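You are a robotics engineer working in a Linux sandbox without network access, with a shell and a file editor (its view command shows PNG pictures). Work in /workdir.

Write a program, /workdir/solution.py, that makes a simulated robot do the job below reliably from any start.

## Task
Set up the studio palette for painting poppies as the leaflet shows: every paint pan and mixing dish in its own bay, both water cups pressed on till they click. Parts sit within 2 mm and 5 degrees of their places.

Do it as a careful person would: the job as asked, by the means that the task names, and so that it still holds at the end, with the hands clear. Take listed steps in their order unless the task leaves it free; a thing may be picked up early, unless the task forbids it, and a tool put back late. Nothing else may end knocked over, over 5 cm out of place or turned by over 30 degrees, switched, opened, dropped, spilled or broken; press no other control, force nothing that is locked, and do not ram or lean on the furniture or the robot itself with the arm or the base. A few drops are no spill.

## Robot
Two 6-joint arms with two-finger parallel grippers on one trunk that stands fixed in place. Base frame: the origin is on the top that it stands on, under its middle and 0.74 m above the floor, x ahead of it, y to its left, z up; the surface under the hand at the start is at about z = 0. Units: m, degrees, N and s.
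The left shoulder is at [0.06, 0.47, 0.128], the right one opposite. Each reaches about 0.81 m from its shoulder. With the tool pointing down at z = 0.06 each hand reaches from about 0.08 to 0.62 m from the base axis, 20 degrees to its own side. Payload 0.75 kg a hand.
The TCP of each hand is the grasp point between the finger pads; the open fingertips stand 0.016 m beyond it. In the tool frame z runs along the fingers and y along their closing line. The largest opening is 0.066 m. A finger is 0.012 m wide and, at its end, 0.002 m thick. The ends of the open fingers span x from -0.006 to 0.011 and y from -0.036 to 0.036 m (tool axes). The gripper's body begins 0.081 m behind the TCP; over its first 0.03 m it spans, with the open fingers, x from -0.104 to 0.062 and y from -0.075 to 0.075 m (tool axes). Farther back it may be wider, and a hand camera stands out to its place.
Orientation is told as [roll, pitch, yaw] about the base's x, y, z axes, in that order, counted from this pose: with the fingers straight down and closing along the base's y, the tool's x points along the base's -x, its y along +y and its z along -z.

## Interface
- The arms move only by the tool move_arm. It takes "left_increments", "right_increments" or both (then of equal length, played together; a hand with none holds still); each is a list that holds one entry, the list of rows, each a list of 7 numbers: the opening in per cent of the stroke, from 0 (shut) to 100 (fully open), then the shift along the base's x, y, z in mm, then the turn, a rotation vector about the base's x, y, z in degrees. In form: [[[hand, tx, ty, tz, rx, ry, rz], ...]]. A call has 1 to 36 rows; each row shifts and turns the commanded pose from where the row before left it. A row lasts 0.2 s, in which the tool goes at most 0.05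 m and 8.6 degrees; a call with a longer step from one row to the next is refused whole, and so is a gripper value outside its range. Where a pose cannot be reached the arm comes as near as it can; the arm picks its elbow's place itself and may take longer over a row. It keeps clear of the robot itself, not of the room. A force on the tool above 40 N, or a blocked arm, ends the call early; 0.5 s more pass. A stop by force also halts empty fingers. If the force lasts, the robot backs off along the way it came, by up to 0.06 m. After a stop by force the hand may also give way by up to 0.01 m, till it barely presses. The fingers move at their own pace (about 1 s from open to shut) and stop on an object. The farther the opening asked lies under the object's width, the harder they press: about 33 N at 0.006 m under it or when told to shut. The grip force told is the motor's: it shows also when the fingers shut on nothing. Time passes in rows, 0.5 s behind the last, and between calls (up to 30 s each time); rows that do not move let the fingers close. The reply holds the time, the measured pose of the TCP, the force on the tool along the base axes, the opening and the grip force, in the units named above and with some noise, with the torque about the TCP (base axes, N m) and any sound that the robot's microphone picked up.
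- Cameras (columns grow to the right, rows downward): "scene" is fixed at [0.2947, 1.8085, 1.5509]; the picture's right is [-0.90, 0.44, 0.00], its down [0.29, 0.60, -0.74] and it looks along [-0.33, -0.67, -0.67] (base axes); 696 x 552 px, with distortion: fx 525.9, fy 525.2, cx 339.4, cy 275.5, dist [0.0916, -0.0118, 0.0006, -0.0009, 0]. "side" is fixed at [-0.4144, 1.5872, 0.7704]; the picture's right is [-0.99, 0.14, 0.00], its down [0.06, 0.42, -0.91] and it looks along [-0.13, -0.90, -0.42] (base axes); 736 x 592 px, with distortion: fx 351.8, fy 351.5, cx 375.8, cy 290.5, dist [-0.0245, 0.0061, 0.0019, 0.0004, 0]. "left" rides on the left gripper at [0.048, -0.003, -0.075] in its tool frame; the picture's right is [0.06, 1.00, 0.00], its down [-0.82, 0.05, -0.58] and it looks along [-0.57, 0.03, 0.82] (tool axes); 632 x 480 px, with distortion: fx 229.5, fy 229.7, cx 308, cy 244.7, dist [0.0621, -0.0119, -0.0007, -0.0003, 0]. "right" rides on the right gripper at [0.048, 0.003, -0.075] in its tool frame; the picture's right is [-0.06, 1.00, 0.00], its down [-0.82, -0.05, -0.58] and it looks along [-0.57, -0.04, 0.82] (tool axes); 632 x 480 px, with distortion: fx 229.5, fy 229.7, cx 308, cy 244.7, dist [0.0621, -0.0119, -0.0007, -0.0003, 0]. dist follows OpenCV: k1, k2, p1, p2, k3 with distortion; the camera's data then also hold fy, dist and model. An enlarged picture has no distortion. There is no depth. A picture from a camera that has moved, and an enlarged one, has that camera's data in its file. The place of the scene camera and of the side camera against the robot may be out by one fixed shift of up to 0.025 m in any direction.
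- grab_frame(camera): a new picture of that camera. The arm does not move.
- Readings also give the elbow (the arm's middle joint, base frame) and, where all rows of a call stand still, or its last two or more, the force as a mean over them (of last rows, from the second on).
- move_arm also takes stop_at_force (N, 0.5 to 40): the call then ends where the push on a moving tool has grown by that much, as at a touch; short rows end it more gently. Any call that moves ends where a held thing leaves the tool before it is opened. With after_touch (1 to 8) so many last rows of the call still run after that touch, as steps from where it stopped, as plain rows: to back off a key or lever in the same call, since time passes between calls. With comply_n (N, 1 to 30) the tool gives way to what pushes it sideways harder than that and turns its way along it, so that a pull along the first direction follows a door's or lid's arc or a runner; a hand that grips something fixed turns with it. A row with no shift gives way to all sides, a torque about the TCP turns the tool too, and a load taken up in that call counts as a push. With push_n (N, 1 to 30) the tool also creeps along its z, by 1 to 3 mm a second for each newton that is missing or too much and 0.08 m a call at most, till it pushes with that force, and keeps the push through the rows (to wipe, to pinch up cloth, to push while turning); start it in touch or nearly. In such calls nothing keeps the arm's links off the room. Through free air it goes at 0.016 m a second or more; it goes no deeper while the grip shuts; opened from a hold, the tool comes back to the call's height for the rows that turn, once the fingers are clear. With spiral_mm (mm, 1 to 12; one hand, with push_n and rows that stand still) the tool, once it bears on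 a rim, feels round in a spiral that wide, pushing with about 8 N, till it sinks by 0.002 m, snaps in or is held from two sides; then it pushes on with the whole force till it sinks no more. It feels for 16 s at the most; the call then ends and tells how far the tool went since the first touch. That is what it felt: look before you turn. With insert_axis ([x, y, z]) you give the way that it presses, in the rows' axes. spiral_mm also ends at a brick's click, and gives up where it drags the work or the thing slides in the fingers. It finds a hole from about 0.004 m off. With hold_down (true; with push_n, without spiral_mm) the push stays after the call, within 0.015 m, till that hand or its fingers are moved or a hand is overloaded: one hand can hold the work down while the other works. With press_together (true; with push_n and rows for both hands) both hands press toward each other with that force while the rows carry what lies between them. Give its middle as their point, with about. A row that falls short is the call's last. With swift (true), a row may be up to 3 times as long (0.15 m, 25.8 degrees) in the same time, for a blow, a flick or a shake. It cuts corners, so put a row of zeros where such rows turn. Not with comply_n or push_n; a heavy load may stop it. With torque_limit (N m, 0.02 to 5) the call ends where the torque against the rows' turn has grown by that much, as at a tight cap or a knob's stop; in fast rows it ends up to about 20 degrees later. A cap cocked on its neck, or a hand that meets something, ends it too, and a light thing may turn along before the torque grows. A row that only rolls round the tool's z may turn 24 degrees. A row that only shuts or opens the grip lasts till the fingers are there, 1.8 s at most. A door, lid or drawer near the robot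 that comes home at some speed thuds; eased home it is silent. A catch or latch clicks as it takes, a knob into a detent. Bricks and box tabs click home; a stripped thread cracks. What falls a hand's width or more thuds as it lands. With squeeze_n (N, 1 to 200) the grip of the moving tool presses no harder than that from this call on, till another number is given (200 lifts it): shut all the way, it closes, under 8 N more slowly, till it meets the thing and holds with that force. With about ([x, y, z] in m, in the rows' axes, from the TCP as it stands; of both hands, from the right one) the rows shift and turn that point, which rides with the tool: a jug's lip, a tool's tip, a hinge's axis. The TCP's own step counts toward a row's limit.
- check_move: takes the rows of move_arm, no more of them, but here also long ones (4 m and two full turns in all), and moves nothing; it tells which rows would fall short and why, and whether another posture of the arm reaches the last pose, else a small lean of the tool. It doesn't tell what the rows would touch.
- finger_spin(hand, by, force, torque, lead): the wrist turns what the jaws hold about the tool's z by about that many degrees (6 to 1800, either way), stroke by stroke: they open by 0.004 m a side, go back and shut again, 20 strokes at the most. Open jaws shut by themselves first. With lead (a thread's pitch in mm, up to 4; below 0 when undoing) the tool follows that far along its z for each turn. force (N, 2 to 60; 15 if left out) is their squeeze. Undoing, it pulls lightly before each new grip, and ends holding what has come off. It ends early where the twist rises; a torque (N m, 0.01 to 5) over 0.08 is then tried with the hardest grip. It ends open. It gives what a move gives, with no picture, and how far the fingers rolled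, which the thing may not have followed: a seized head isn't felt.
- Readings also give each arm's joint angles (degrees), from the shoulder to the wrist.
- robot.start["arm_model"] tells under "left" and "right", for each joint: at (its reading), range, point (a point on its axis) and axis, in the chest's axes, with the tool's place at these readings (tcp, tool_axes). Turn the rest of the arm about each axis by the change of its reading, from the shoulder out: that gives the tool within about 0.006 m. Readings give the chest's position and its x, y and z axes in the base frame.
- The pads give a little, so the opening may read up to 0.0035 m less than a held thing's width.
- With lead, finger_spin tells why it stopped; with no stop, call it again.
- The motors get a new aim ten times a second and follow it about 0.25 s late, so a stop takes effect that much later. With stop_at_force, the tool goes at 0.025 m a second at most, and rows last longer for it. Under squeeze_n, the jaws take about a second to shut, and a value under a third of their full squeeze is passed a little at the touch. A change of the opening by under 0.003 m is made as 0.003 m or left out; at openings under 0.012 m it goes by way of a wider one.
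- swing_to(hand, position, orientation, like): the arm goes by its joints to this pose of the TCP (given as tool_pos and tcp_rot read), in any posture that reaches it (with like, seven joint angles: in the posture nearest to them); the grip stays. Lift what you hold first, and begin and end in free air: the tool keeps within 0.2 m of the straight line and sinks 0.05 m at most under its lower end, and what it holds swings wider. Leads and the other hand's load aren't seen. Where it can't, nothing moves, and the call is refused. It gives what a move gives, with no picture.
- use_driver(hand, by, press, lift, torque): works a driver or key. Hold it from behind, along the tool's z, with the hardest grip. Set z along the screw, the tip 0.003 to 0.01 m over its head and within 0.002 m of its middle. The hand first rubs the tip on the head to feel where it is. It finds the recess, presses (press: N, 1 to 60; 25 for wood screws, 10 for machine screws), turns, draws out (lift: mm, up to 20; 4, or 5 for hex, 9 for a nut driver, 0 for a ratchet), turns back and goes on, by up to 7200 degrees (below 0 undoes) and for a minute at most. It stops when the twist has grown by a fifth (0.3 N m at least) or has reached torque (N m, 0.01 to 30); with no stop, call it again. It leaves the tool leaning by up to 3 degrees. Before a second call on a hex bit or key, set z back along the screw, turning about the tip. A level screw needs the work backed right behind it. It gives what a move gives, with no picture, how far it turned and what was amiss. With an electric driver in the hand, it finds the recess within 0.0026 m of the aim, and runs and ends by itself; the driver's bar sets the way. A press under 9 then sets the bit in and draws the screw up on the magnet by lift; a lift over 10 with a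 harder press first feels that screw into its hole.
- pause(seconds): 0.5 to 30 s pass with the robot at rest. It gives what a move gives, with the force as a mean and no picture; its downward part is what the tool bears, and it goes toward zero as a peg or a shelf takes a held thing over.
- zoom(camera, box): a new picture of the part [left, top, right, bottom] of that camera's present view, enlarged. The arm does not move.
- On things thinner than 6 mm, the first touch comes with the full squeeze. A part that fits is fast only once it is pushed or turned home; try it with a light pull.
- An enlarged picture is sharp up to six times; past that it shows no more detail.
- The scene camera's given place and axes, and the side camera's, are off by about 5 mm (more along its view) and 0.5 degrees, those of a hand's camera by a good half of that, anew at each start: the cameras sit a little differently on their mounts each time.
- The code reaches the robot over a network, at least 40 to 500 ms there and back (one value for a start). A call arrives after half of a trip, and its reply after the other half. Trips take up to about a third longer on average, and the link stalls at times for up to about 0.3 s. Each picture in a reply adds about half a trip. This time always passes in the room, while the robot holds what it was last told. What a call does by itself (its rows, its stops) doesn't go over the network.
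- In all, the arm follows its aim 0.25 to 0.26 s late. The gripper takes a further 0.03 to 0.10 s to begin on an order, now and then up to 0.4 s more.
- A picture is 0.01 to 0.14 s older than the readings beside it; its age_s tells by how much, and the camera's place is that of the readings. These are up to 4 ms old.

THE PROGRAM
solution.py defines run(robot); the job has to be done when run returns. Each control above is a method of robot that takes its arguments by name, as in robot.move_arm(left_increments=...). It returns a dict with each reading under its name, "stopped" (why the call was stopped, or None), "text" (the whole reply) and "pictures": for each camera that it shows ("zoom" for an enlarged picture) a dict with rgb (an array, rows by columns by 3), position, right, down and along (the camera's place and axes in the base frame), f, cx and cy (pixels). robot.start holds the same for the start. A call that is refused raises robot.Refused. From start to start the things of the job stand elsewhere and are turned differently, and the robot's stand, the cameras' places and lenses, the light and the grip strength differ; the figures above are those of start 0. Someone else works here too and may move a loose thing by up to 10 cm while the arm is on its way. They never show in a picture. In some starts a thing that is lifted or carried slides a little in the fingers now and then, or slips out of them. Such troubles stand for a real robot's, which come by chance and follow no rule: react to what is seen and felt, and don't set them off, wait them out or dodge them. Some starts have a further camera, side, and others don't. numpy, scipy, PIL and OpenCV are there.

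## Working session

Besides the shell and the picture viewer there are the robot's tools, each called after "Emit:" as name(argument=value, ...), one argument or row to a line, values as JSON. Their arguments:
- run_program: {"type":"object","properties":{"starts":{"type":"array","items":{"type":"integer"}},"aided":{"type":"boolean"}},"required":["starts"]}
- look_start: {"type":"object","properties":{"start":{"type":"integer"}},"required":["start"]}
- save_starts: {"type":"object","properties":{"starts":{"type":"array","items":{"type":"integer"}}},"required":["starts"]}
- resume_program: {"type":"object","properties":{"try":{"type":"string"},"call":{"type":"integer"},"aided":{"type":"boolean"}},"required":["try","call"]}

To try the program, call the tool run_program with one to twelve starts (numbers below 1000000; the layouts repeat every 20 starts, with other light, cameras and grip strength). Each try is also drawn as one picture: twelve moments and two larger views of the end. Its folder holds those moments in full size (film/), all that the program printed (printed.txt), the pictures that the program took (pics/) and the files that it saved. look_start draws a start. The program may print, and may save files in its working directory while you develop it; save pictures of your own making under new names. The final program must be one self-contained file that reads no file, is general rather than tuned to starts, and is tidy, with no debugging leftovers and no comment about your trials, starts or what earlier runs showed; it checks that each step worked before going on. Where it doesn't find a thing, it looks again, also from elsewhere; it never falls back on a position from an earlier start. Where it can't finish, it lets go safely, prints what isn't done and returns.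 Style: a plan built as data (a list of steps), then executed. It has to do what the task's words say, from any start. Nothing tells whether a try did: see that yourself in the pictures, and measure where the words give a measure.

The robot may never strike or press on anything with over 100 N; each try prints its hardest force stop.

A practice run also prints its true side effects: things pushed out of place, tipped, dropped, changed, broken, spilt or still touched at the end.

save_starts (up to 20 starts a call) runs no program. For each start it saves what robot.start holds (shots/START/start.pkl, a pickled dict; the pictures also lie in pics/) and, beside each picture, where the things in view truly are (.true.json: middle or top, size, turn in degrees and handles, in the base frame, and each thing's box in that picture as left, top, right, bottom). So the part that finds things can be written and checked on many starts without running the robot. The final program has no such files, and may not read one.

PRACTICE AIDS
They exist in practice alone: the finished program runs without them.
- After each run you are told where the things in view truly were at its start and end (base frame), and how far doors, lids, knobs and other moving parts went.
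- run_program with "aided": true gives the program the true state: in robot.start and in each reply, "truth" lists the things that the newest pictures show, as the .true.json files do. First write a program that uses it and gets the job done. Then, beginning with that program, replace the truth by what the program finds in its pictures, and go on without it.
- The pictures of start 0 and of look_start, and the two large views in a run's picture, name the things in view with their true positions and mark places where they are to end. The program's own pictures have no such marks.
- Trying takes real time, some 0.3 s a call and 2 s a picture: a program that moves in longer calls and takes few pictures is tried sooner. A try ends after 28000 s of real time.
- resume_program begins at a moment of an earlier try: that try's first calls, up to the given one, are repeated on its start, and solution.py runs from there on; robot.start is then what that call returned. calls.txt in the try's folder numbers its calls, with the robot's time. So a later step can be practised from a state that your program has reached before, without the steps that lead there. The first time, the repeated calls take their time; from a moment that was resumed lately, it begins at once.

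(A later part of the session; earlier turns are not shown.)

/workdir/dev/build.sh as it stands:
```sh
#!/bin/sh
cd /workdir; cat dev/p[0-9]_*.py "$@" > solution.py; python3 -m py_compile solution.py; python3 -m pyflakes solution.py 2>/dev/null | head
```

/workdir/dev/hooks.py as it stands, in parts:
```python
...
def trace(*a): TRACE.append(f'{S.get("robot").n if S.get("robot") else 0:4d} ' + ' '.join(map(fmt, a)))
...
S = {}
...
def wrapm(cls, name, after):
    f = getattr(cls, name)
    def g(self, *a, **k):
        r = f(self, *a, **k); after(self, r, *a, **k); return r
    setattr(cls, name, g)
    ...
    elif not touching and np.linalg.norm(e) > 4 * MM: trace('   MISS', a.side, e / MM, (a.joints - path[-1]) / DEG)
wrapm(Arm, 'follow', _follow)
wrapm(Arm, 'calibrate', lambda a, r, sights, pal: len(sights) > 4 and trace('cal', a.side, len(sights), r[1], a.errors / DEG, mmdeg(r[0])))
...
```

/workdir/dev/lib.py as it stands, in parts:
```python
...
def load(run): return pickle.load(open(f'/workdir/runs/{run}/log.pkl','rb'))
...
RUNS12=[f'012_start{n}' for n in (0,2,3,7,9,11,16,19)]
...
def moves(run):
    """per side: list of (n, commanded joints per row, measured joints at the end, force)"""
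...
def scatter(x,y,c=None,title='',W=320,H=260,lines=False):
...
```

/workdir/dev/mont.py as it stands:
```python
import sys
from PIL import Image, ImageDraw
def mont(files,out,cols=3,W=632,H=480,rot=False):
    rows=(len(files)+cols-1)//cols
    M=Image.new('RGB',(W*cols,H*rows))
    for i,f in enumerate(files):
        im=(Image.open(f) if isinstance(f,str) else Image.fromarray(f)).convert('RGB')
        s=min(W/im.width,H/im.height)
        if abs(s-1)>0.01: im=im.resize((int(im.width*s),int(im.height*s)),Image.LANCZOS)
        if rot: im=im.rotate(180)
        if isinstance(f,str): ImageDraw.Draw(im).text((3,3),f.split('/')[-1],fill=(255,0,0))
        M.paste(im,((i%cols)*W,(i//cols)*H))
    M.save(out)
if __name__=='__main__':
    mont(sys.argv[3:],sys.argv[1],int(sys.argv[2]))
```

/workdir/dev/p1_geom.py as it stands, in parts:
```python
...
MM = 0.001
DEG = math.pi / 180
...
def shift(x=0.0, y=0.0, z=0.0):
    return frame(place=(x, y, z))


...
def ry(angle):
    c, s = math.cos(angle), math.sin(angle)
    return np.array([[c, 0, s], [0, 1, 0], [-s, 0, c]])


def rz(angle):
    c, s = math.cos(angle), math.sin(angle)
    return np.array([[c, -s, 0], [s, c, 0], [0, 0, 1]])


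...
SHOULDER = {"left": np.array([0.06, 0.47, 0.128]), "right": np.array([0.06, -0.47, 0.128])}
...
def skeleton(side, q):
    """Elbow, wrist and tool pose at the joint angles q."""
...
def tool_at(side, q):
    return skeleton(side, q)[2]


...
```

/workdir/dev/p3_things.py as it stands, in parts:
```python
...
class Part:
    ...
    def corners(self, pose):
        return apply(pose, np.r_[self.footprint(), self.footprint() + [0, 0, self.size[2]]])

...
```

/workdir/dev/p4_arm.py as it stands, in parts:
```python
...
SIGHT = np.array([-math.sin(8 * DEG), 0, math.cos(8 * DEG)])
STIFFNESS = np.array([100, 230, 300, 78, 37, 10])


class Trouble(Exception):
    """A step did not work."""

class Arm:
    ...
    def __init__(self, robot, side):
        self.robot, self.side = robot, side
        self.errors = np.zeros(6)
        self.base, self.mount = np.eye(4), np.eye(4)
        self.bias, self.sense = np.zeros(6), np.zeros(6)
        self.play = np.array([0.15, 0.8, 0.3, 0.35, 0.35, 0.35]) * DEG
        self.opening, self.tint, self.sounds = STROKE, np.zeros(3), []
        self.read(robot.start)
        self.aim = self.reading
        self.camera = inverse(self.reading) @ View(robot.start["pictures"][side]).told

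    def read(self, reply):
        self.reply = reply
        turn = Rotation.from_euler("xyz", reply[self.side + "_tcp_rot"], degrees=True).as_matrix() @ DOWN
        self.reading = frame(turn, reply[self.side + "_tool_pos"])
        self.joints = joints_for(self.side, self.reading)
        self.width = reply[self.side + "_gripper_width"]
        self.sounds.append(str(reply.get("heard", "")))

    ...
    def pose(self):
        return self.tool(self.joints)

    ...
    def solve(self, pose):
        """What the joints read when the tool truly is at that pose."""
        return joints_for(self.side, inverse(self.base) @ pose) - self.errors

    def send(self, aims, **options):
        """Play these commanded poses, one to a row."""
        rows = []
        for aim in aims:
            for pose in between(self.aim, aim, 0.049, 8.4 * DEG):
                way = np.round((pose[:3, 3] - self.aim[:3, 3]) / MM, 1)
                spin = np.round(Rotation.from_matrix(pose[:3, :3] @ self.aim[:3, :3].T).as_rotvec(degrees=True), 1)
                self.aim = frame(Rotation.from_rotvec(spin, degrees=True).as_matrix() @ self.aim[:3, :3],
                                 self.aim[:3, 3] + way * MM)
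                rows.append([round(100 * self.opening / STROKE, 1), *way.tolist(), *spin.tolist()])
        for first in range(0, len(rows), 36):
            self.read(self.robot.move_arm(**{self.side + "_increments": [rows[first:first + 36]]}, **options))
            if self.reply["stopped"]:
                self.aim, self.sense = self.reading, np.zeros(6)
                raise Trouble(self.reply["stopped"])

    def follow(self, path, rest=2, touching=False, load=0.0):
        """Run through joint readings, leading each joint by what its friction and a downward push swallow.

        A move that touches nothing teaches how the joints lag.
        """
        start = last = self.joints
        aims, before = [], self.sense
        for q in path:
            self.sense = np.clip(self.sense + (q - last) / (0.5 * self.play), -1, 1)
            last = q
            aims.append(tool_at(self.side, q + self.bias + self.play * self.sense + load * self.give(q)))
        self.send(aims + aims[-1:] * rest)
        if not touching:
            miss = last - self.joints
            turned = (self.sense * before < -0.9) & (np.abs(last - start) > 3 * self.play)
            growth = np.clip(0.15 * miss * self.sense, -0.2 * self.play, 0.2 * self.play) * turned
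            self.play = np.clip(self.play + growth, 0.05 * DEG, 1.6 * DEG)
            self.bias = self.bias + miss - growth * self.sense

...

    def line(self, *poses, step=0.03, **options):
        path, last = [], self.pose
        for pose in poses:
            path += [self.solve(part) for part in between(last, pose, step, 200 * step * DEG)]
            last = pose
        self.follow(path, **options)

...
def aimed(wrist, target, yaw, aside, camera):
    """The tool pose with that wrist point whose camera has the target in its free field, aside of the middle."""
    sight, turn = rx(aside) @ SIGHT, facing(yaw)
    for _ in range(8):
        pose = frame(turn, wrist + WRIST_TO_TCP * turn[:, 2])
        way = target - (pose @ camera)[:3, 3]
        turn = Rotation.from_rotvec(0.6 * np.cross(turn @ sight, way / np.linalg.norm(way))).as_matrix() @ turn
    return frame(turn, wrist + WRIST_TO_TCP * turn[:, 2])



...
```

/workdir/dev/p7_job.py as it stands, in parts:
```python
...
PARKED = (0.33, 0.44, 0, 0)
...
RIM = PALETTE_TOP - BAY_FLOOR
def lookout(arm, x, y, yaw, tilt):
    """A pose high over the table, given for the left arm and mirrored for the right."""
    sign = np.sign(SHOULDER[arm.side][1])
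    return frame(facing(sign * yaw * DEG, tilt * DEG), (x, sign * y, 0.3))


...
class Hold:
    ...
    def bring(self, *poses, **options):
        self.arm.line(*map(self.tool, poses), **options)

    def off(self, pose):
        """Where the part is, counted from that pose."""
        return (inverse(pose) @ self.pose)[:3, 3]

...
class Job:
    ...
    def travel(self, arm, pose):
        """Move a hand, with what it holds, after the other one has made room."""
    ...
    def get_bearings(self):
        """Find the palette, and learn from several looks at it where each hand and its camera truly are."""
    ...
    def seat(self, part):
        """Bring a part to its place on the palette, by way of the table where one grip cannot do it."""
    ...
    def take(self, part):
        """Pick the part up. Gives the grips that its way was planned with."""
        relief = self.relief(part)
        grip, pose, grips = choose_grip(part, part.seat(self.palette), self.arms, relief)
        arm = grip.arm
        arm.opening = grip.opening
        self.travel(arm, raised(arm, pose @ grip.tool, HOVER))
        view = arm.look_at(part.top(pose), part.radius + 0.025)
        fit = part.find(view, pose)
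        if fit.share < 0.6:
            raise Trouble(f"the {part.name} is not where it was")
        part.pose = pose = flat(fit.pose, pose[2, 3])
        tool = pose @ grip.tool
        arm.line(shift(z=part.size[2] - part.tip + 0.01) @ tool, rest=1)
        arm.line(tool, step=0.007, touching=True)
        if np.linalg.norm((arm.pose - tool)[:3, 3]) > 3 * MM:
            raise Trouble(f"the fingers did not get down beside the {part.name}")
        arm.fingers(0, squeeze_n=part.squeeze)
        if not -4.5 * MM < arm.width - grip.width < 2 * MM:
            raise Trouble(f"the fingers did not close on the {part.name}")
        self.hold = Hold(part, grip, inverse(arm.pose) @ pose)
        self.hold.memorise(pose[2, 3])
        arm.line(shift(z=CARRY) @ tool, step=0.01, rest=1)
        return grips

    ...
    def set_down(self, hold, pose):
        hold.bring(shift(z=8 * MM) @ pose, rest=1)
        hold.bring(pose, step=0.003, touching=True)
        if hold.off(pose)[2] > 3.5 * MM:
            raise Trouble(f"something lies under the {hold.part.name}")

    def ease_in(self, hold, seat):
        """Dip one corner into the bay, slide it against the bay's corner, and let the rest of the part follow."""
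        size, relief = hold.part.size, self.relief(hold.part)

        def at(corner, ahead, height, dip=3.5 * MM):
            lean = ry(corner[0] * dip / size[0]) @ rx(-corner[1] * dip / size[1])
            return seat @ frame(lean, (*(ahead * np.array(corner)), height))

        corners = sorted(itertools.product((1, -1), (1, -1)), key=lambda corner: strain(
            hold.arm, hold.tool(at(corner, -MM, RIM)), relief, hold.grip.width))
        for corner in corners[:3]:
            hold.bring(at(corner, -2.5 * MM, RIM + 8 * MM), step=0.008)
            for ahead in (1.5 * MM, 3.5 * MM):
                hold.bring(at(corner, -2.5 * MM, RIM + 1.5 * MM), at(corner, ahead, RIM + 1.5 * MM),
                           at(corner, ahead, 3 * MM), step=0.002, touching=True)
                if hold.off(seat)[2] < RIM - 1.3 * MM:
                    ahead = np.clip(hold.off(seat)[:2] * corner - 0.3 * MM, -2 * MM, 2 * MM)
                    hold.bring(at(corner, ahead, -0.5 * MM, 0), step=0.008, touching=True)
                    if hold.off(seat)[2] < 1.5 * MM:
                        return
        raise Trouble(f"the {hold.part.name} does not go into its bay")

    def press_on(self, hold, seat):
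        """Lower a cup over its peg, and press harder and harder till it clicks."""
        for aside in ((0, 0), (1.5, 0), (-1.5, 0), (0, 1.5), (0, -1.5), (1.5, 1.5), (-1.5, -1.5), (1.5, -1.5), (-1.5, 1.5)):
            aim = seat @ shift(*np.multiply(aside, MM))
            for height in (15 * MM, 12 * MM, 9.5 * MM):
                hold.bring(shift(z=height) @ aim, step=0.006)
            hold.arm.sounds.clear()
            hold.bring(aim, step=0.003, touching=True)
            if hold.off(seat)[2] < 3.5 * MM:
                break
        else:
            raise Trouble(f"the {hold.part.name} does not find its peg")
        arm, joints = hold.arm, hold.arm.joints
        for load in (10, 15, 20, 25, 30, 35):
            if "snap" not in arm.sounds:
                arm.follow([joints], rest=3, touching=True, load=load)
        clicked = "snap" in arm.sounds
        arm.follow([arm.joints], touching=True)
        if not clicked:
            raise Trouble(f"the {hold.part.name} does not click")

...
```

```bash
cd /workdir; cat dev/lib.py dev/e10.py dev/t20.py dev/t21.py dev/offline.py; ls runs
```

```text
import sys,pickle,time,json,glob,os
exec(''.join(open(f).read() for f in sorted(glob.glob('/workdir/dev/p[0-9]_*.py'))))
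np.set_printoptions(suppress=True,linewidth=250,precision=2)
sys.path.insert(0,'/workdir/dev')
from mont import mont
ALL=pickle.load(open('/workdir/dev/layouts.pkl','rb'))
def load(run): return pickle.load(open(f'/workdir/runs/{run}/log.pkl','rb'))
def tpose(n,name):
    t=[t for t in ALL[n%20] if t['name'].startswith(name)][0]; return level(*t['centre'][:2],t['yaw']*DEG)
def mmdeg(M): return to_vector(M)/([MM]*3+[DEG]*3)
def shots(run):
    L=load(run); out=[]
    for i,e in enumerate(L):
        if e['name']=='note' and 'view' in e:
            k=i
            while 'pictures' not in L[k].get('r',{}) or not L[k]['r']['pictures']: k-=1
            v=View(list(L[k]['r']['pictures'].values())[0]); v.pose=e['view']; v.tool=e.get('tool'); e=dict(e); e['v']=v; e['run']=run; out.append(e)
    return out
def survey_views(run,kinds=('calib','survey')):
    L=load(run); cal={e['cal'][0]:e['cal'] for e in L if 'cal' in e}; pal=[e['pal'] for e in L if 'cal' in e][-1]; out=[]
    for e in shots(run):
        if e['what'] in kinds:
            s,base,err,mount,cam=cal[e['side']]; v=e['v']
            if 'joints' in e: v.tool=base@tool_at(s,e['joints']+err); v.pose=v.tool@cam@mount
            out.append(v)
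    return out,pal
RUNS12=[f'012_start{n}' for n in (0,2,3,7,9,11,16,19)]
def prepared(run):
    V,pal=survey_views(run); L=load(run); sides=[e['side'] for e in shots(run) if e['what'] in('calib','survey')]
    for s in set(sides):
        W=[v for v,t in zip(V,sides) if t==s]; tint=table_tint(W)
        for v in W: v.tint=tint
    n=int(run.split('start')[1]); g=pal@inverse(tpose(n,'studio'))
    return V,pal,[(t['name'],g@level(*t['centre'][:2],t['yaw']*DEG)) for t in ALL[n%20]]
def picture(ch): return np.ascontiguousarray((np.exp(ch.colour)*150*ch.valid[...,None]).clip(0,255).astype(np.uint8).transpose(1,0,2)[::-1,::-1])

def moves(run):
    """per side: list of (n, commanded joints per row, measured joints at the end, force)"""
    L=load(run); aim={}; out={'left':[],'right':[]}
    def reading(r,s): return frame(Rotation.from_euler('xyz',r[s+'_tcp_rot'],degrees=True).as_matrix()@DOWN,r[s+'_tool_pos'])
    for e in L:
        if e['name']=='swing_to':
            s=e['k']['hand']; aim[s]=frame(Rotation.from_euler('xyz',e['k']['orientation'],degrees=True).as_matrix()@DOWN,e['k']['position']); out[s].append((e['n'],np.array([joints_for(s,aim[s])]),joints_for(s,reading(e['r'],s)),e['r'][s+'_force'],e['r']['t']))
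        if e['name']=='move_arm':
            s='left' if 'left_increments' in e['k'] else 'right'; Q=[]
            for row in e['k'][s+'_increments'][0]:
                aim[s]=frame(Rotation.from_rotvec(row[4:],degrees=True).as_matrix()@aim[s][:3,:3],aim[s][:3,3]+np.array(row[1:4])*MM); Q.append(joints_for(s,aim[s]))
            out[s].append((e['n'],np.array(Q),joints_for(s,reading(e['r'],s)),e['r'][s+'_force'],e['r']['t']))
            if e['r']['stopped']: aim[s]=reading(e['r'],s)
    return out

def scatter(x,y,c=None,title='',W=320,H=260,lines=False):
    x,y=np.asarray(x,float),np.asarray(y,float); im=np.full((H,W,3),255,np.uint8)
    x0,x1,y0,y1=x.min(),x.max()+1e-9,min(y.min(),0),max(y.max(),0)+1e-9
    P=lambda a,b:(int(40+(a-x0)/(x1-x0)*(W-50)),int(H-20-(b-y0)/(y1-y0)*(H-45)))
    cv2.line(im,P(x0,0),P(x1,0),(150,150,150))
    for i in range(len(x)):
        k=0 if c is None else c[i]; cv2.circle(im,P(x[i],y[i]),3,(220,0,0) if k>.3 else (0,0,220) if k<-.3 else (120,120,120),-1)
        if lines and i: cv2.line(im,P(x[i-1],y[i-1]),P(x[i],y[i]),(180,180,180))
    T=lambda s,p:cv2.putText(im,s,p,cv2.FONT_HERSHEY_SIMPLEX,.4,(0,0,0),1,cv2.LINE_AA)
    T(title,(45,12)); T(f'{y1:.2f}',(0,28)); T(f'{y0:.2f}',(0,H-20)); T(f'{x0:.2f}',(35,H-5)); T(f'{x1:.2f}',(W-45,H-5))
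    return im

def _run(robot):
    job = Job(robot); rng = np.random.default_rng(1)
    for a in job.arms: a.swing(lookout(a, *PARKED))
    a = job.arms[0]; T = frame(facing(20 * DEG), (.40, -.13, .075)); a.swing(shift(z=.1) @ T); a.send([T] * 3); q = joints_for('right', T)
    for j in range(6):
        for sgn, n in ((1, 14), (-1, 26), (1, 26)):
            for k in range(n):
                q[j] += sgn * DEG * (.12 if j in (1, 2) else .1); a.send([tool_at('right', q)])
        q[j] -= 14 * DEG * (.12 if j in (1, 2) else .1); a.send([tool_at('right', q)])
    trace('random')
    for k in range(150):
        goal = joints_for('right', shift(*rng.normal(0, [3, 10][k % 2] * MM, 3)) @ T @ from_vector(np.r_[0, 0, 0, rng.normal(0, 1.5 * DEG, 3)])); n = rng.choice([1, 3, 8])
        a.send([tool_at('right', q + (goal - q) * (i + 1) / n) for i in range(n)]); q = goal
        if k % 3 == 0: a.send([a.aim] * 2)
exec(open('dev/lib.py').read())
M=moves('015_start8')['right'][3:]; ims=[]; ims2=[]
for j in range(6):
    S=M[j*67:(j+1)*67]; c=np.array([x[1][-1,j] for x in S])/DEG; m=np.array([x[2][j] for x in S])/DEG
    ims.append(scatter(c-c[0],m-c[0],np.sign(np.diff(c,prepend=c[0]-1)),f'j{j} meas vs cmd',W=600,H=420,lines=True))
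R=M[402:]
mont(ims,'v/a.png',3,W=600,H=420)
last=M[401]
for x in R[:60]:
    print(len(x[1]),' | '.join(f'c{(x[1][-1,j]-last[1][-1,j])/DEG:6.2f} m{(x[2][j]-last[2][j])/DEG:6.2f} e{(x[2][j]-x[1][-1,j])/DEG:5.2f}' for j in range(6))); last=x
exec(open('dev/lib.py').read())
def feats(s,q):
    el,wr,T=skeleton(s,q); u=rz(q[0])[:,0]; sh=SHOULDER[s]; h=T[:3,3]-wr
    ax4=(rz(q[0])@ry(q[1]+q[2])@rz(q[3]))[:,1]; ax3=(rz(q[0])@ry(q[1]+q[2]))[:,2]; g=np.array([0,0,-1.])
    return (el-sh)@u,(wr-el)@u,h@u,np.cross(h,g)@ax3,np.cross(h,g)@ax4
D=[]
for run in ['014_start8','014_start6']+RUNS12:
  for s,M in moves(run).items():
    last=None
    for n,Q,m,F,t in M:
        if last is not None and skeleton(s,m)[2][2,3]>.04 and (len(Q)==1 or np.abs(Q[-1]-Q[-2]).max()<.3*DEG):
            path=np.r_[[last],Q]; d=np.zeros(6)
            for j in range(6):
                back=path[-1,j]-path[::-1,j]; k=np.argmax(np.abs(back)>3*DEG)
                if k and np.all(np.sign(back[k])*back[:k]>-.1*DEG): d[j]=np.sign(back[k])
            D.append((run+s,d,(m-Q[-1])/DEG,feats(s,m)))
        last=Q[-1]
d=np.array([x[1] for x in D]); e=np.array([x[2] for x in D]); f=np.array([x[3] for x in D]); who=np.array([x[0] for x in D])
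for j,cols in ((0,[0,1]),(1,[0,1,2]),(2,[0,1,2]),(3,[3]),(4,[4]),(5,[])):
    for sg in (1,-1):
        k=d[:,j]==sg; A=np.c_[np.ones(k.sum()),f[k][:,cols]]; c=np.linalg.lstsq(A,e[k,j],rcond=None)[0]; print(j,sg,k.sum(),c,'sd',np.std(A@c-e[k,j]).round(3))
for j,tau in ((1,1.3*f[:,0]+f[:,1]+.3*f[:,2]),(2,f[:,1]+.3*f[:,2]),(0,0*f[:,0]),(3,0*f[:,0]),(4,0*f[:,0]),(5,0*f[:,0])):
    C=[];R=[]
    for w in sorted(set(who)):
        k=(who==w)&(d[:,j]!=0); A=(np.c_[tau[k],tau[k]*d[k,j]] if j in(1,2) else np.c_[np.ones(k.sum()),d[k,j]]); c=np.linalg.lstsq(A,e[k,j],rcond=None)[0]; C.append(c); R+=list(A@c-e[k,j])
    print(j,np.mean(C,0),np.std(C,0),np.std(R))
exec(open('/workdir/dev/lib.py').read())
class FakeArm(Arm):
    def __init__(s,side): s.side=side; s.errors=np.zeros(6); s.base=np.eye(4)
def posts():
    h=np.zeros(CELLS,np.float32)
    for c,r,z in POSTS+[(SHOULDER['left'][:2],.115,.012),(SHOULDER['right'][:2],.115,.012),(np.zeros(2),.055,.03)]:
        m=np.linalg.norm(GROUND[...,:2]-c,axis=2)<r; h[m]=np.maximum(h[m],z)
    return h
def wedge(h,L):
    x,y,_=np.moveaxis(apply(inverse(L),GROUND),-1,0); u=(x>0)&(x<.195)&(abs(y)<.212); h[u]=np.minimum(x[u]/math.tan(LEAFLET_LEAN),.27)+MM
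def world(n):
    FIX=pickle.load(open('/workdir/dev/fixed.pkl','rb')); T=ALL[n]; parts=leaflet_parts(); pal=tpose(n,'studio')
    h=posts()
    if f'012_start{n}' in FIX: h=np.maximum(h,FIX[f'012_start{n}'][0])
    else:
        wedge(h,tpose(n,'palette leaf')@level(0,-.0965,math.pi/2)); h[GROUND[...,1]<-.6]=TALL; h[GROUND[...,0]>.75]=TALL
    cups=sorted([level(*t['centre'][:2],0) for t in T if 'cup' in t['name']],key=lambda P:P[1,3]); cp=sorted(parts[-2:],key=lambda p:p.seat(pal)[1,3])
    for p in parts[:-2]: p.pose=tpose(n,p.name.split()[0])
    for p,P in zip(cp,cups): p.pose=P
    return h,pal,parts
def relief_of(h,pal,parts,without):
    h=np.maximum(h,palette_area(pal)*np.float32(PALETTE_TOP))
    for p in parts:
        if isinstance(p,Cup): h=np.maximum(h,area(p.seat(pal),circle(PEG_RADIUS,0,8).points)*np.float32(PEG_TOP))
        if p is not without: h=np.maximum(h,area(p.pose,p.footprint())*np.float32(p.top(p.pose)[2]))
    return Relief(h)
def park(side): return frame(facing(0),(.33,.44 if side=='left' else -.44,.3))
if __name__=='__main__':
  arms=[FakeArm('left'),FakeArm('right')]
  for n in map(int,sys.argv[1:]):
    h,pal,parts=world(n); t0=time.time(); out=[]; at={a:park(a.side) for a in arms}; last=None
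    for p in parts:
        o=''
        for k in range(5):
            R=relief_of(h,pal,parts,p)
            try: g,src,dst,tot=choose_grip(p,p.seat(pal),arms,R)
            except Trouble: o+='FAIL'; p.pose=p.seat(pal); break
            a=g.arm; o+=f'{a.side[0].upper()}{g.tilt}'+('n' if g.width<.03 else '')+('' if g.plain else '*')+f'[{tot:.0f}]'
            try:
                Rp=relief_of(h,pal,parts,None)
                if last not in (None,a): route(last,at[last],park(last.side),Rp,.046); at[last]=park(last.side)
                route(a,at[a],raised(a,src@g.tool,HOVER),Rp,g.opening)
                w=route(a,shift(z=CARRY)@src@g.tool,shift(z=CARRY)@dst@g.tool,R,g.width,apply(inverse(g.tool),p.footprint()))
                top=max((P@inverse(g.tool))[2,3] for P in w)
                if top>.08: o+=f'^{top*100:.0f}'
            except Trouble:
                o+='NOWAY'; tb=sys.exc_info()[2]; f=tb.tb_next.tb_frame.f_locals; print(tb.tb_lineno,f['wanted'],[round(w[0]/MM) for w in f['ways']])
            p.pose=dst; at[a]=raised(a,p.pose@g.tool,HOVER); last=a
            if p.pose[2,3]>0: break
        out.append(o)
    print(n,f'{time.time()-t0:.0f}s',' '.join(out),flush=True)
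002_start2
003_start0
004_start6
005_start11
005_start6
005_start8
006_start11
006_start6
006_start8
007_start11
007_start8
008_start8
009_start6
009_start8
010_start12
010_start13
010_start15
011_start8
011_start9
012_start0
012_start11
012_start16
012_start19
012_start2
012_start3
012_start7
012_start9
013_start7
014_start6
014_start8
015_start8
```

```bash
cd /workdir; cat runs/014_start8/trace.txt | head -150; ls start0/pics
```

```text
   3    MISS right [-0.8 1.1 -11.7] [0.2 0.8 1.1 0.0 0.1 0.3]
   9    MISS right [-2.9 -2.1 3.4] [-0.2 -0.3 -0.4 -0.1 0.9 0.1]
  11    MISS right [-0.4 2.7 -4.8] [0.4 0.4 0.5 -0.0 -0.4 0.6]
  19    MISS right [-0.9 -0.9 -5.7] [0.0 0.3 0.5 -0.1 0.0 -0.4]
  28 cal right 5 [0.5 1.1 0.4 1.2 0.4] [0.0 -0.4 0.3 3.7 -1.2 -0.8] [370.5 0.2 0.0 0.0 0.0 -88.9]
  30 cal right 6 [0.4 1.1 0.4 1.4 0.4 0.8] [0.0 -0.5 0.3 3.7 -1.2 -0.8] [370.4 0.2 0.0 0.0 0.0 -88.9]
  33 cal right 7 [0.4 1.2 0.4 1.7 0.4 0.8 1.1] [0.0 -0.5 0.2 3.7 -1.2 -0.9] [370.5 0.4 0.0 0.0 0.0 -88.9]
  35    MISS left [0.2 -1.3 -11.1] [-0.0 1.1 0.6 -0.2 0.3 0.0]
  39    MISS left [-1.7 -1.6 6.0] [0.0 -0.4 -0.7 -0.6 0.5 0.3]
  43    MISS left [2.2 -1.9 -5.2] [-0.0 0.7 0.2 0.0 -0.4 -0.1]
  47    MISS left [1.3 -0.4 4.2] [-0.1 -0.1 -0.7 0.5 0.1 0.4]
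  51    MISS left [0.4 -1.5 -6.6] [-0.1 0.8 -0.1 0.1 0.1 -0.1]
  60 cal left 5 [0.5 0.6 0.7 1.3 1.1] [0.0 -0.1 -0.2 -4.1 -2.7 -1.9] [374.9 -22.8 0.0 -0.0 -0.0 -91.0]
  62 cal left 6 [0.7 0.8 0.6 1.6 1.0 0.9] [0.0 -0.1 -0.2 -4.1 -2.7 -1.8] [374.9 -22.8 0.0 -0.0 -0.0 -91.0]
  65 cal left 7 [0.7 0.7 0.2 2.5 1.0 1.0 1.4] [0.0 0.1 -0.2 -4.2 -2.7 -1.9] [374.7 -23.0 0.0 -0.0 -0.0 -91.0]
  66 found 14 of 14 in 30 []
  73    MISS left [-0.1 -1.5 -3.9] [-0.1 0.3 0.4 -0.2 -0.3 -0.0]
  76 grip scarlet pan left 0 26.00 True [184.0 -64.0 0.0 -0.0 -0.0 -156.0]
  78    fit scarlet pan 92 1.00 [-0.3 0.0 0.6 -0.1 -0.0 1.1]
  82    fit scarlet pan 92 1.00 [-0.9 -0.1 0.0 -0.1 -0.0 -0.1]
  82    fit scarlet pan 92 1.00 [0.0 -0.1 0.1 -0.3 -0.1 -0.0]
  82   held [-0.1 -0.0 0.3 -0.0 0.2 -0.2] w 25.20
  83    MISS left [-0.0 1.7 -10.3] [0.1 1.0 0.2 -0.1 -0.1 0.1]
  85    fit scarlet pan 92 1.00 [-0.1 0.7 0.3 2.0 0.4 0.1]
  85   slid [-0.1 0.7 0.3 2.0 0.4 0.1] w 25.20
  86    palette 426 0.98 [-0.1 0.1 0.2 -0.0 -0.1 -0.1]
  87    bring [-1.1 0.2 0.4] [0.2 0.1 -0.1] z 14.58 F [17.6 -16.4 -1.5]
  88    bring [-1.8 -0.5 6.0] [-0.7 0.2 -0.2] z 9.09 F [3.5 -3.2 4.6]
  89    bring [-2.6 -0.2 5.7] [-0.7 0.3 -0.3] z 8.91 F [3.5 -3.5 3.6]
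  90    bring [0.3 -1.0 1.4] [-0.2 -0.2 0.1] z 15.47 F [14.4 -15.8 -2.9]
  91    bring [-1.5 -1.1 1.7] [-0.4 0.6 -0.1] z 4.95 F [9.6 -10.7 -0.3]
  92    bring [-2.8 -2.1 6.3] [-0.7 0.6 -0.0] z 9.75 F [3.1 -3.2 3.5]
  93    MISS left [0.1 -1.0 5.2] [-0.0 -0.6 0.1 -0.1 -0.1 -0.2]
  93    bring [-0.5 -0.7 5.2] [-0.4 0.5 0.2] z 19.16 F [-12.2 16.0 -1.0]
  94    bring [2.2 -1.1 0.4] [0.2 -0.2 0.3] z 3.77 F [2.2 -1.6 7.9]
  95    bring [-0.8 0.4 1.4] [0.3 0.0 -0.1] z 0.88 F [10.6 -12.6 3.6]
  97    MISS left [-0.3 0.7 -7.0] [-0.0 0.7 0.2 0.1 -0.1 0.5]
  98    palette 485 0.95 [0.1 0.1 0.3 -0.1 -0.1 0.1]
  99    fit scarlet pan 92 1.00 [-0.2 0.4 0.8 0.0 0.0 -0.1]
  99 grip rose pan left 24 36.00 True [204.0 8.0 0.0 0.0 0.0 162.0]
 100    MISS left [0.0 -2.1 7.5] [-0.2 -0.6 -0.6 0.2 0.2 -0.4]
 101    fit rose pan 92 1.00 [-0.2 -0.3 1.0 0.0 -0.3 0.3]
 103 TROUBLE the fingers did not get down beside the rose pan
 103 Traceback (most recent call last):
  File "solution.py", line 1475, in run
    try: _run(robot)
         ~~~~^^^^^^^
  File "solution.py", line 1400, in run
    job.seat(part)
    ~~~~~~~~^^^^^^
  File "solution.py", line 1276, in seat
    grips = self.take(part)
  File "solution.py", line 1297, in take
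    raise Trouble(f"the fingers did not get down beside the {part.name}")
<run_path>.Trouble: the fingers did not get down beside the rose pan

 103 END seated 1 pics 42 t 236.40 real 154.54
000_left.json
000_left.png
000_right.json
000_right.png
000_scene.json
000_scene.png
000_side.json
000_side.png
```

View /workdir/start0/pics/000_scene.png

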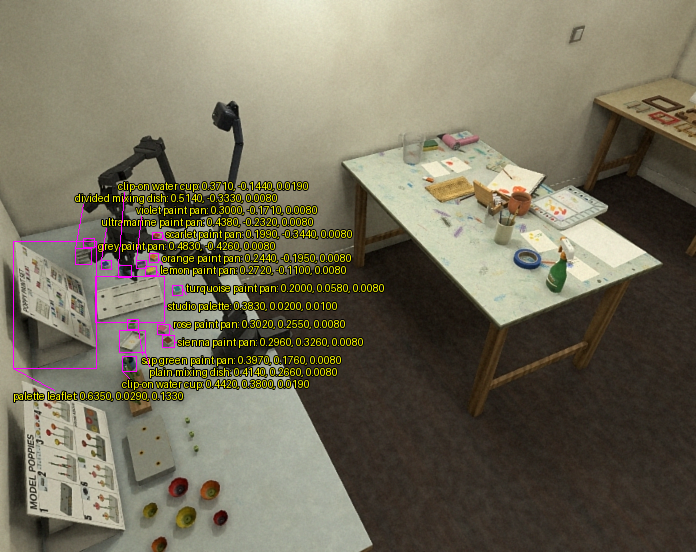

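```bash
cd /workdir; cat > dev/t22.py <<'E'
exec(open('dev/lib.py').read())
def feats(s,q):
    el,wr,T=skeleton(s,q); u=rz(q[0])[:,0]; sh=SHOULDER[s]; h=T[:3,3]-wr
    ax4=(rz(q[0])@ry(q[1]+q[2])@rz(q[3]))[:,1]; ax3=(rz(q[0])@ry(q[1]+q[2]))[:,2]; g=np.array([0,0,-1.])
    return (el-sh)@u,(wr-el)@u,h@u,np.cross(h,g)@ax3,np.cross(h,g)@ax4
D=[]
for run in ['014_start8','014_start6']+RUNS12+['011_start8','011_start9','010_start12','010_start13','010_start15','013_start7']:
  try: MM_=moves(run)
  except Exception as ex: print(run,repr(ex)); continue
  for s,M in MM_.items():
    last=None
    for n,Q,m,F,t in M:
        if last is not None and skeleton(s,m)[2][2,3]>.04 and (len(Q)==1 or np.abs(Q[-1]-Q[-2]).max()<.3*DEG):
            path=np.r_[[last],Q]; d=np.zeros(6)
            for j in range(6):
                back=path[-1,j]-path[::-1,j]; k=np.argmax(np.abs(back)>3*DEG)
                if k and np.all(np.sign(back[k])*back[:k]>-.1*DEG): d[j]=np.sign(back[k])
            D.append((run+s,d,(m-Q[-1])/DEG,feats(s,m),m/DEG))
        last=Q[-1]
d=np.array([x[1] for x in D]); e=np.array([x[2] for x in D]); f=np.array([x[3] for x in D]); who=np.array([x[0] for x in D]); q=np.array([x[4] for x in D])
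print(len(d),len(set(who)))
ims=[]
for j,tau in ((0,f[:,0]+f[:,1]),(1,1.3*f[:,0]+f[:,1]+.3*f[:,2]),(2,f[:,1]+.3*f[:,2]),(3,f[:,3]),(4,f[:,4]),(5,q[:,5])):
    k=d[:,j]!=0
    ims.append(scatter(tau[k],e[k,j],d[k,j],f'j{j} vs tau',W=500,H=330))
for j in (1,2,4):
    k=d[:,j]!=0
    ims.append(scatter(q[k,j],e[k,j],d[k,j],f'j{j} vs q',W=500,H=330))
mont(ims,'v/a.png',3,W=500,H=330)
pickle.dump((d,e,f,who,q),open('dev/fric.pkl','wb'))
E
python3 dev/t22.py
```

```text
604 30
```

View /workdir/v/a.png

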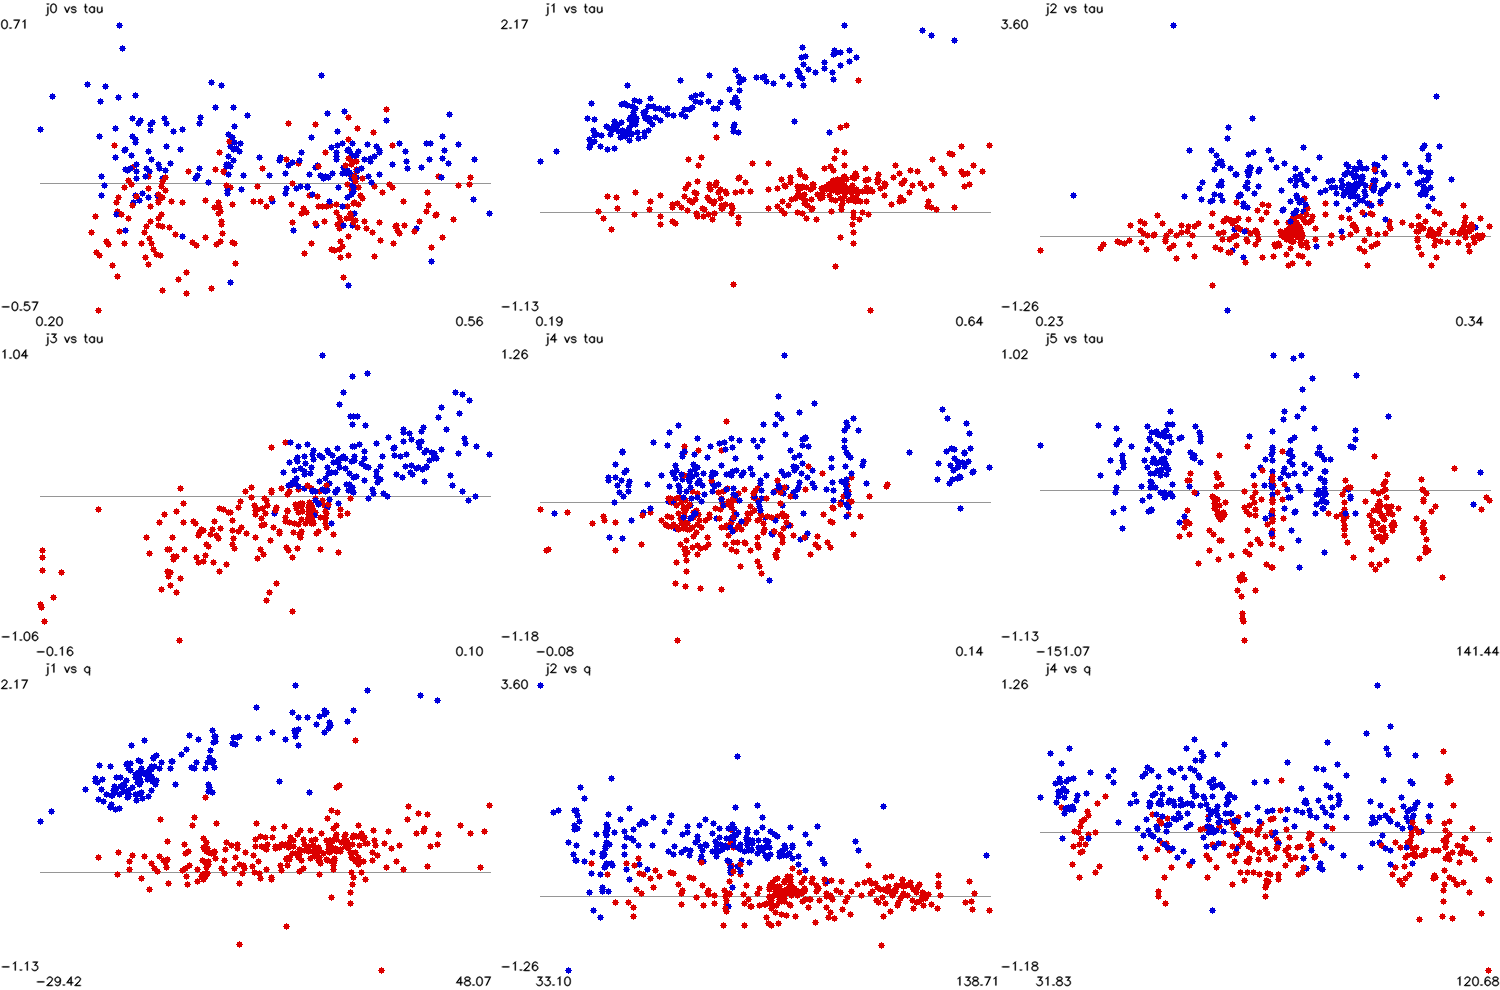

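```bash
cd /workdir; python3 - <<'E'
import re
p='dev/p4_arm.py'; s=open(p).read()
s=s.replace('''STIFFNESS = np.array([100, 230, 300, 78, 37, 10])
''','''STIFFNESS = np.array([100, 230, 300, 78, 37, 10])
SAG = np.array([0, 2.1, 1.55, 8, 5, 0]) * DEG
FRICTION = np.array([0.11, 0, 0, 0.2, 0.21, 0.19]) * DEG
LOADED_FRICTION = np.array([0, 1.54, 1.36, 0, 0, 0]) * DEG
''')
s=s.replace('''        self.bias, self.sense = np.zeros(6), np.zeros(6)
        self.play = np.array([0.15, 0.8, 0.3, 0.35, 0.35, 0.35]) * DEG
''','''        self.sense, self.stuck, self.learnt = np.zeros(6), np.zeros(6), np.zeros((2, 6))
''')
s=s.replace('''self.aim, self.sense = self.reading, np.zeros(6)''','''self.aim, self.sense, self.stuck = self.reading, np.zeros(6), np.zeros(6)''')
a=s.index('    def follow('); b=s.index('    def line(')
s=s[:a]+'''    def lead(self, q, load):
        """How far ahead each joint must be told to go: for its sag, its friction and a downward push of load."""
        def heights(angles):
            elbow, wrist, tool = skeleton(self.side, angles + self.errors)
            return np.array([0.3 * elbow[2] + 0.7 * wrist[2] + 0.3 * tool[2, 3], tool[2, 3]])

        weight, lever = np.transpose([(heights(q) - heights(q + 1e-4 * axis)) / 1e-4 for axis in np.eye(6)])
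        return (self.sense * (FRICTION + LOADED_FRICTION * np.abs(weight)) - SAG * weight + load * lever / STIFFNESS
                + (self.learnt * [1 + self.sense, 1 - self.sense]).sum(0) / 2)

    def follow(self, path, rest=2, touching=False, load=0.0):
        """Run through joint readings. A move that touches nothing teaches how the joints lag."""
        start = last = self.joints
        aims, stuck = [], self.stuck
        for q in path:
            self.sense, last = np.clip(self.sense + (q - last) / (0.08 * DEG), -1, 1), q
            stuck = stuck * (np.abs(self.sense) == 1) * (self.sense * self.pushed > 0)
            extra = stuck * np.exp(-(np.abs(q - start) / (0.8 * DEG)) ** 2)
            aims.append(tool_at(self.side, q + self.lead(q, load) + extra))
        self.send(aims + aims[-1:] * rest)
        miss = np.clip(last - self.joints + extra, -0.6 * DEG, 0.6 * DEG) * (np.abs(self.sense) == 1) * (not touching)
        lesson = 0.2 * miss * (np.abs(self.joints - start) > 0.5 * DEG)
        self.learnt += lesson * [self.sense > 0, self.sense < 0]
        self.stuck, self.pushed = miss - lesson, self.sense

    def settle(self, pose, across, upward, tries=6):
        """Nudge the joints till the tool is that near to the pose. Tells whether it got there."""
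        for left in reversed(range(tries + 1)):
            off = (self.pose - pose)[:3, 3]
            if math.hypot(off[0], off[1]) < across and abs(off[2]) < upward:
                return True
            if left:
                self.follow([self.solve(shift(z=np.clip(off[2], -upward / 2, upward / 2)) @ pose)], rest=1)
        return False

'''+s[b:]
s=s.replace("self.sense, self.stuck, self.learnt = np.zeros(6), np.zeros(6), np.zeros((2, 6))","self.sense = self.pushed = self.stuck = np.zeros(6)\n        self.learnt = np.zeros((2, 6))")
s=s.replace("turn[:, 2])\n\n\n\ndef eyeing","turn[:, 2])\n\n\ndef eyeing")
open(p,'w').write(s)

p='dev/p7_job.py'; s=open(p).read()
s=s.replace('''        arm.line(shift(z=part.size[2] - part.tip + 0.01) @ tool, rest=1)
        arm.line(tool, step=0.007, touching=True)
        if np.linalg.norm((arm.pose - tool)[:3, 3]) > 3 * MM:
''','''        above = shift(z=part.size[2] - part.tip + 6 * MM) @ tool
        arm.line(above, step=0.012)
        arm.settle(above, 1.5 * MM, 3 * MM)
        arm.line(tool, step=0.005)
        if not arm.settle(tool, 2.5 * MM, 1.3 * MM, 3) and not arm.settle(tool, 3.5 * MM, 2 * MM, 1):
''')
s=s.replace('''    def off(self, pose):''','''    def poise(self, pose, across):
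        """Come to rest at that pose, in free air."""
        self.bring(pose, step=0.008)
        return self.arm.settle(self.tool(pose), across, 1.5 * MM, 8)

    def off(self, pose):''')
a=s.index('        for corner in corners[:3]:'); b=s.index('        raise Trouble(f"the {hold.part.name} does not go into its bay")')
s=s[:a]+'''        for corner in corners[:3]:
            hold.poise(at(corner, -3.5 * MM, RIM + 7 * MM), 1.3 * MM)
            hold.bring(at(corner, -3.5 * MM, 3.5 * MM), step=0.003, touching=True)
            for ahead in (1.5 * MM, 3 * MM, 4.5 * MM):
                height = hold.off(seat)[2]
                if height > RIM + 2.7 * MM:
                    break
                hold.bring(at(corner, ahead, height), at(corner, ahead, 1.5 * MM), step=0.002, touching=True)
                if hold.off(seat)[2] < RIM - 1.3 * MM:
                    ahead = np.clip(hold.off(seat)[:2] * corner - 0.3 * MM, -2 * MM, 2 * MM)
                    for depth in (0.5 * MM, 2 * MM):
                        hold.bring(at(corner, ahead, -depth, 0), step=0.008, touching=True)
                        if hold.off(seat)[2] < 1.5 * MM:
                            return
            hold.bring(shift(z=RIM + 7 * MM - hold.off(seat)[2]) @ hold.pose, step=0.005, touching=True)
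'''+s[b:]
s=s.replace('''            for height in (15 * MM, 12 * MM, 9.5 * MM):
                hold.bring(shift(z=height) @ aim, step=0.006)
''','''            hold.poise(shift(z=10 * MM) @ aim, 0.8 * MM)
''')
s=s.replace('''        hold.bring(shift(z=8 * MM) @ pose, rest=1)
''','''        hold.poise(shift(z=6 * MM) @ pose, 3 * MM)
''')
open(p,'w').write(s)
p='dev/hooks.py'; s=open(p).read()
s=s.replace("wrapm(Arm, 'follow', _follow)","""    elif not touching and S.get('all'): trace('     free', e / MM)
wrapm(Arm, 'follow', _follow)
wrapm(Arm, 'settle', lambda a, r, pose, *b: trace('   settle', r, (a.pose - pose)[:3, 3] / MM))
S['all'] = True""")
open(p,'w').write(s)
E
cat > dev/p8_run.py <<'E'


def run(robot):
    job = Job(robot)
    job.get_bearings()
    for part in job.parts:
        job.seat(part)
    job.travel(job.busy, lookout(job.busy, *PARKED))
E
sh dev/build.sh dev/hooks.py
```

```text
(no output)
```

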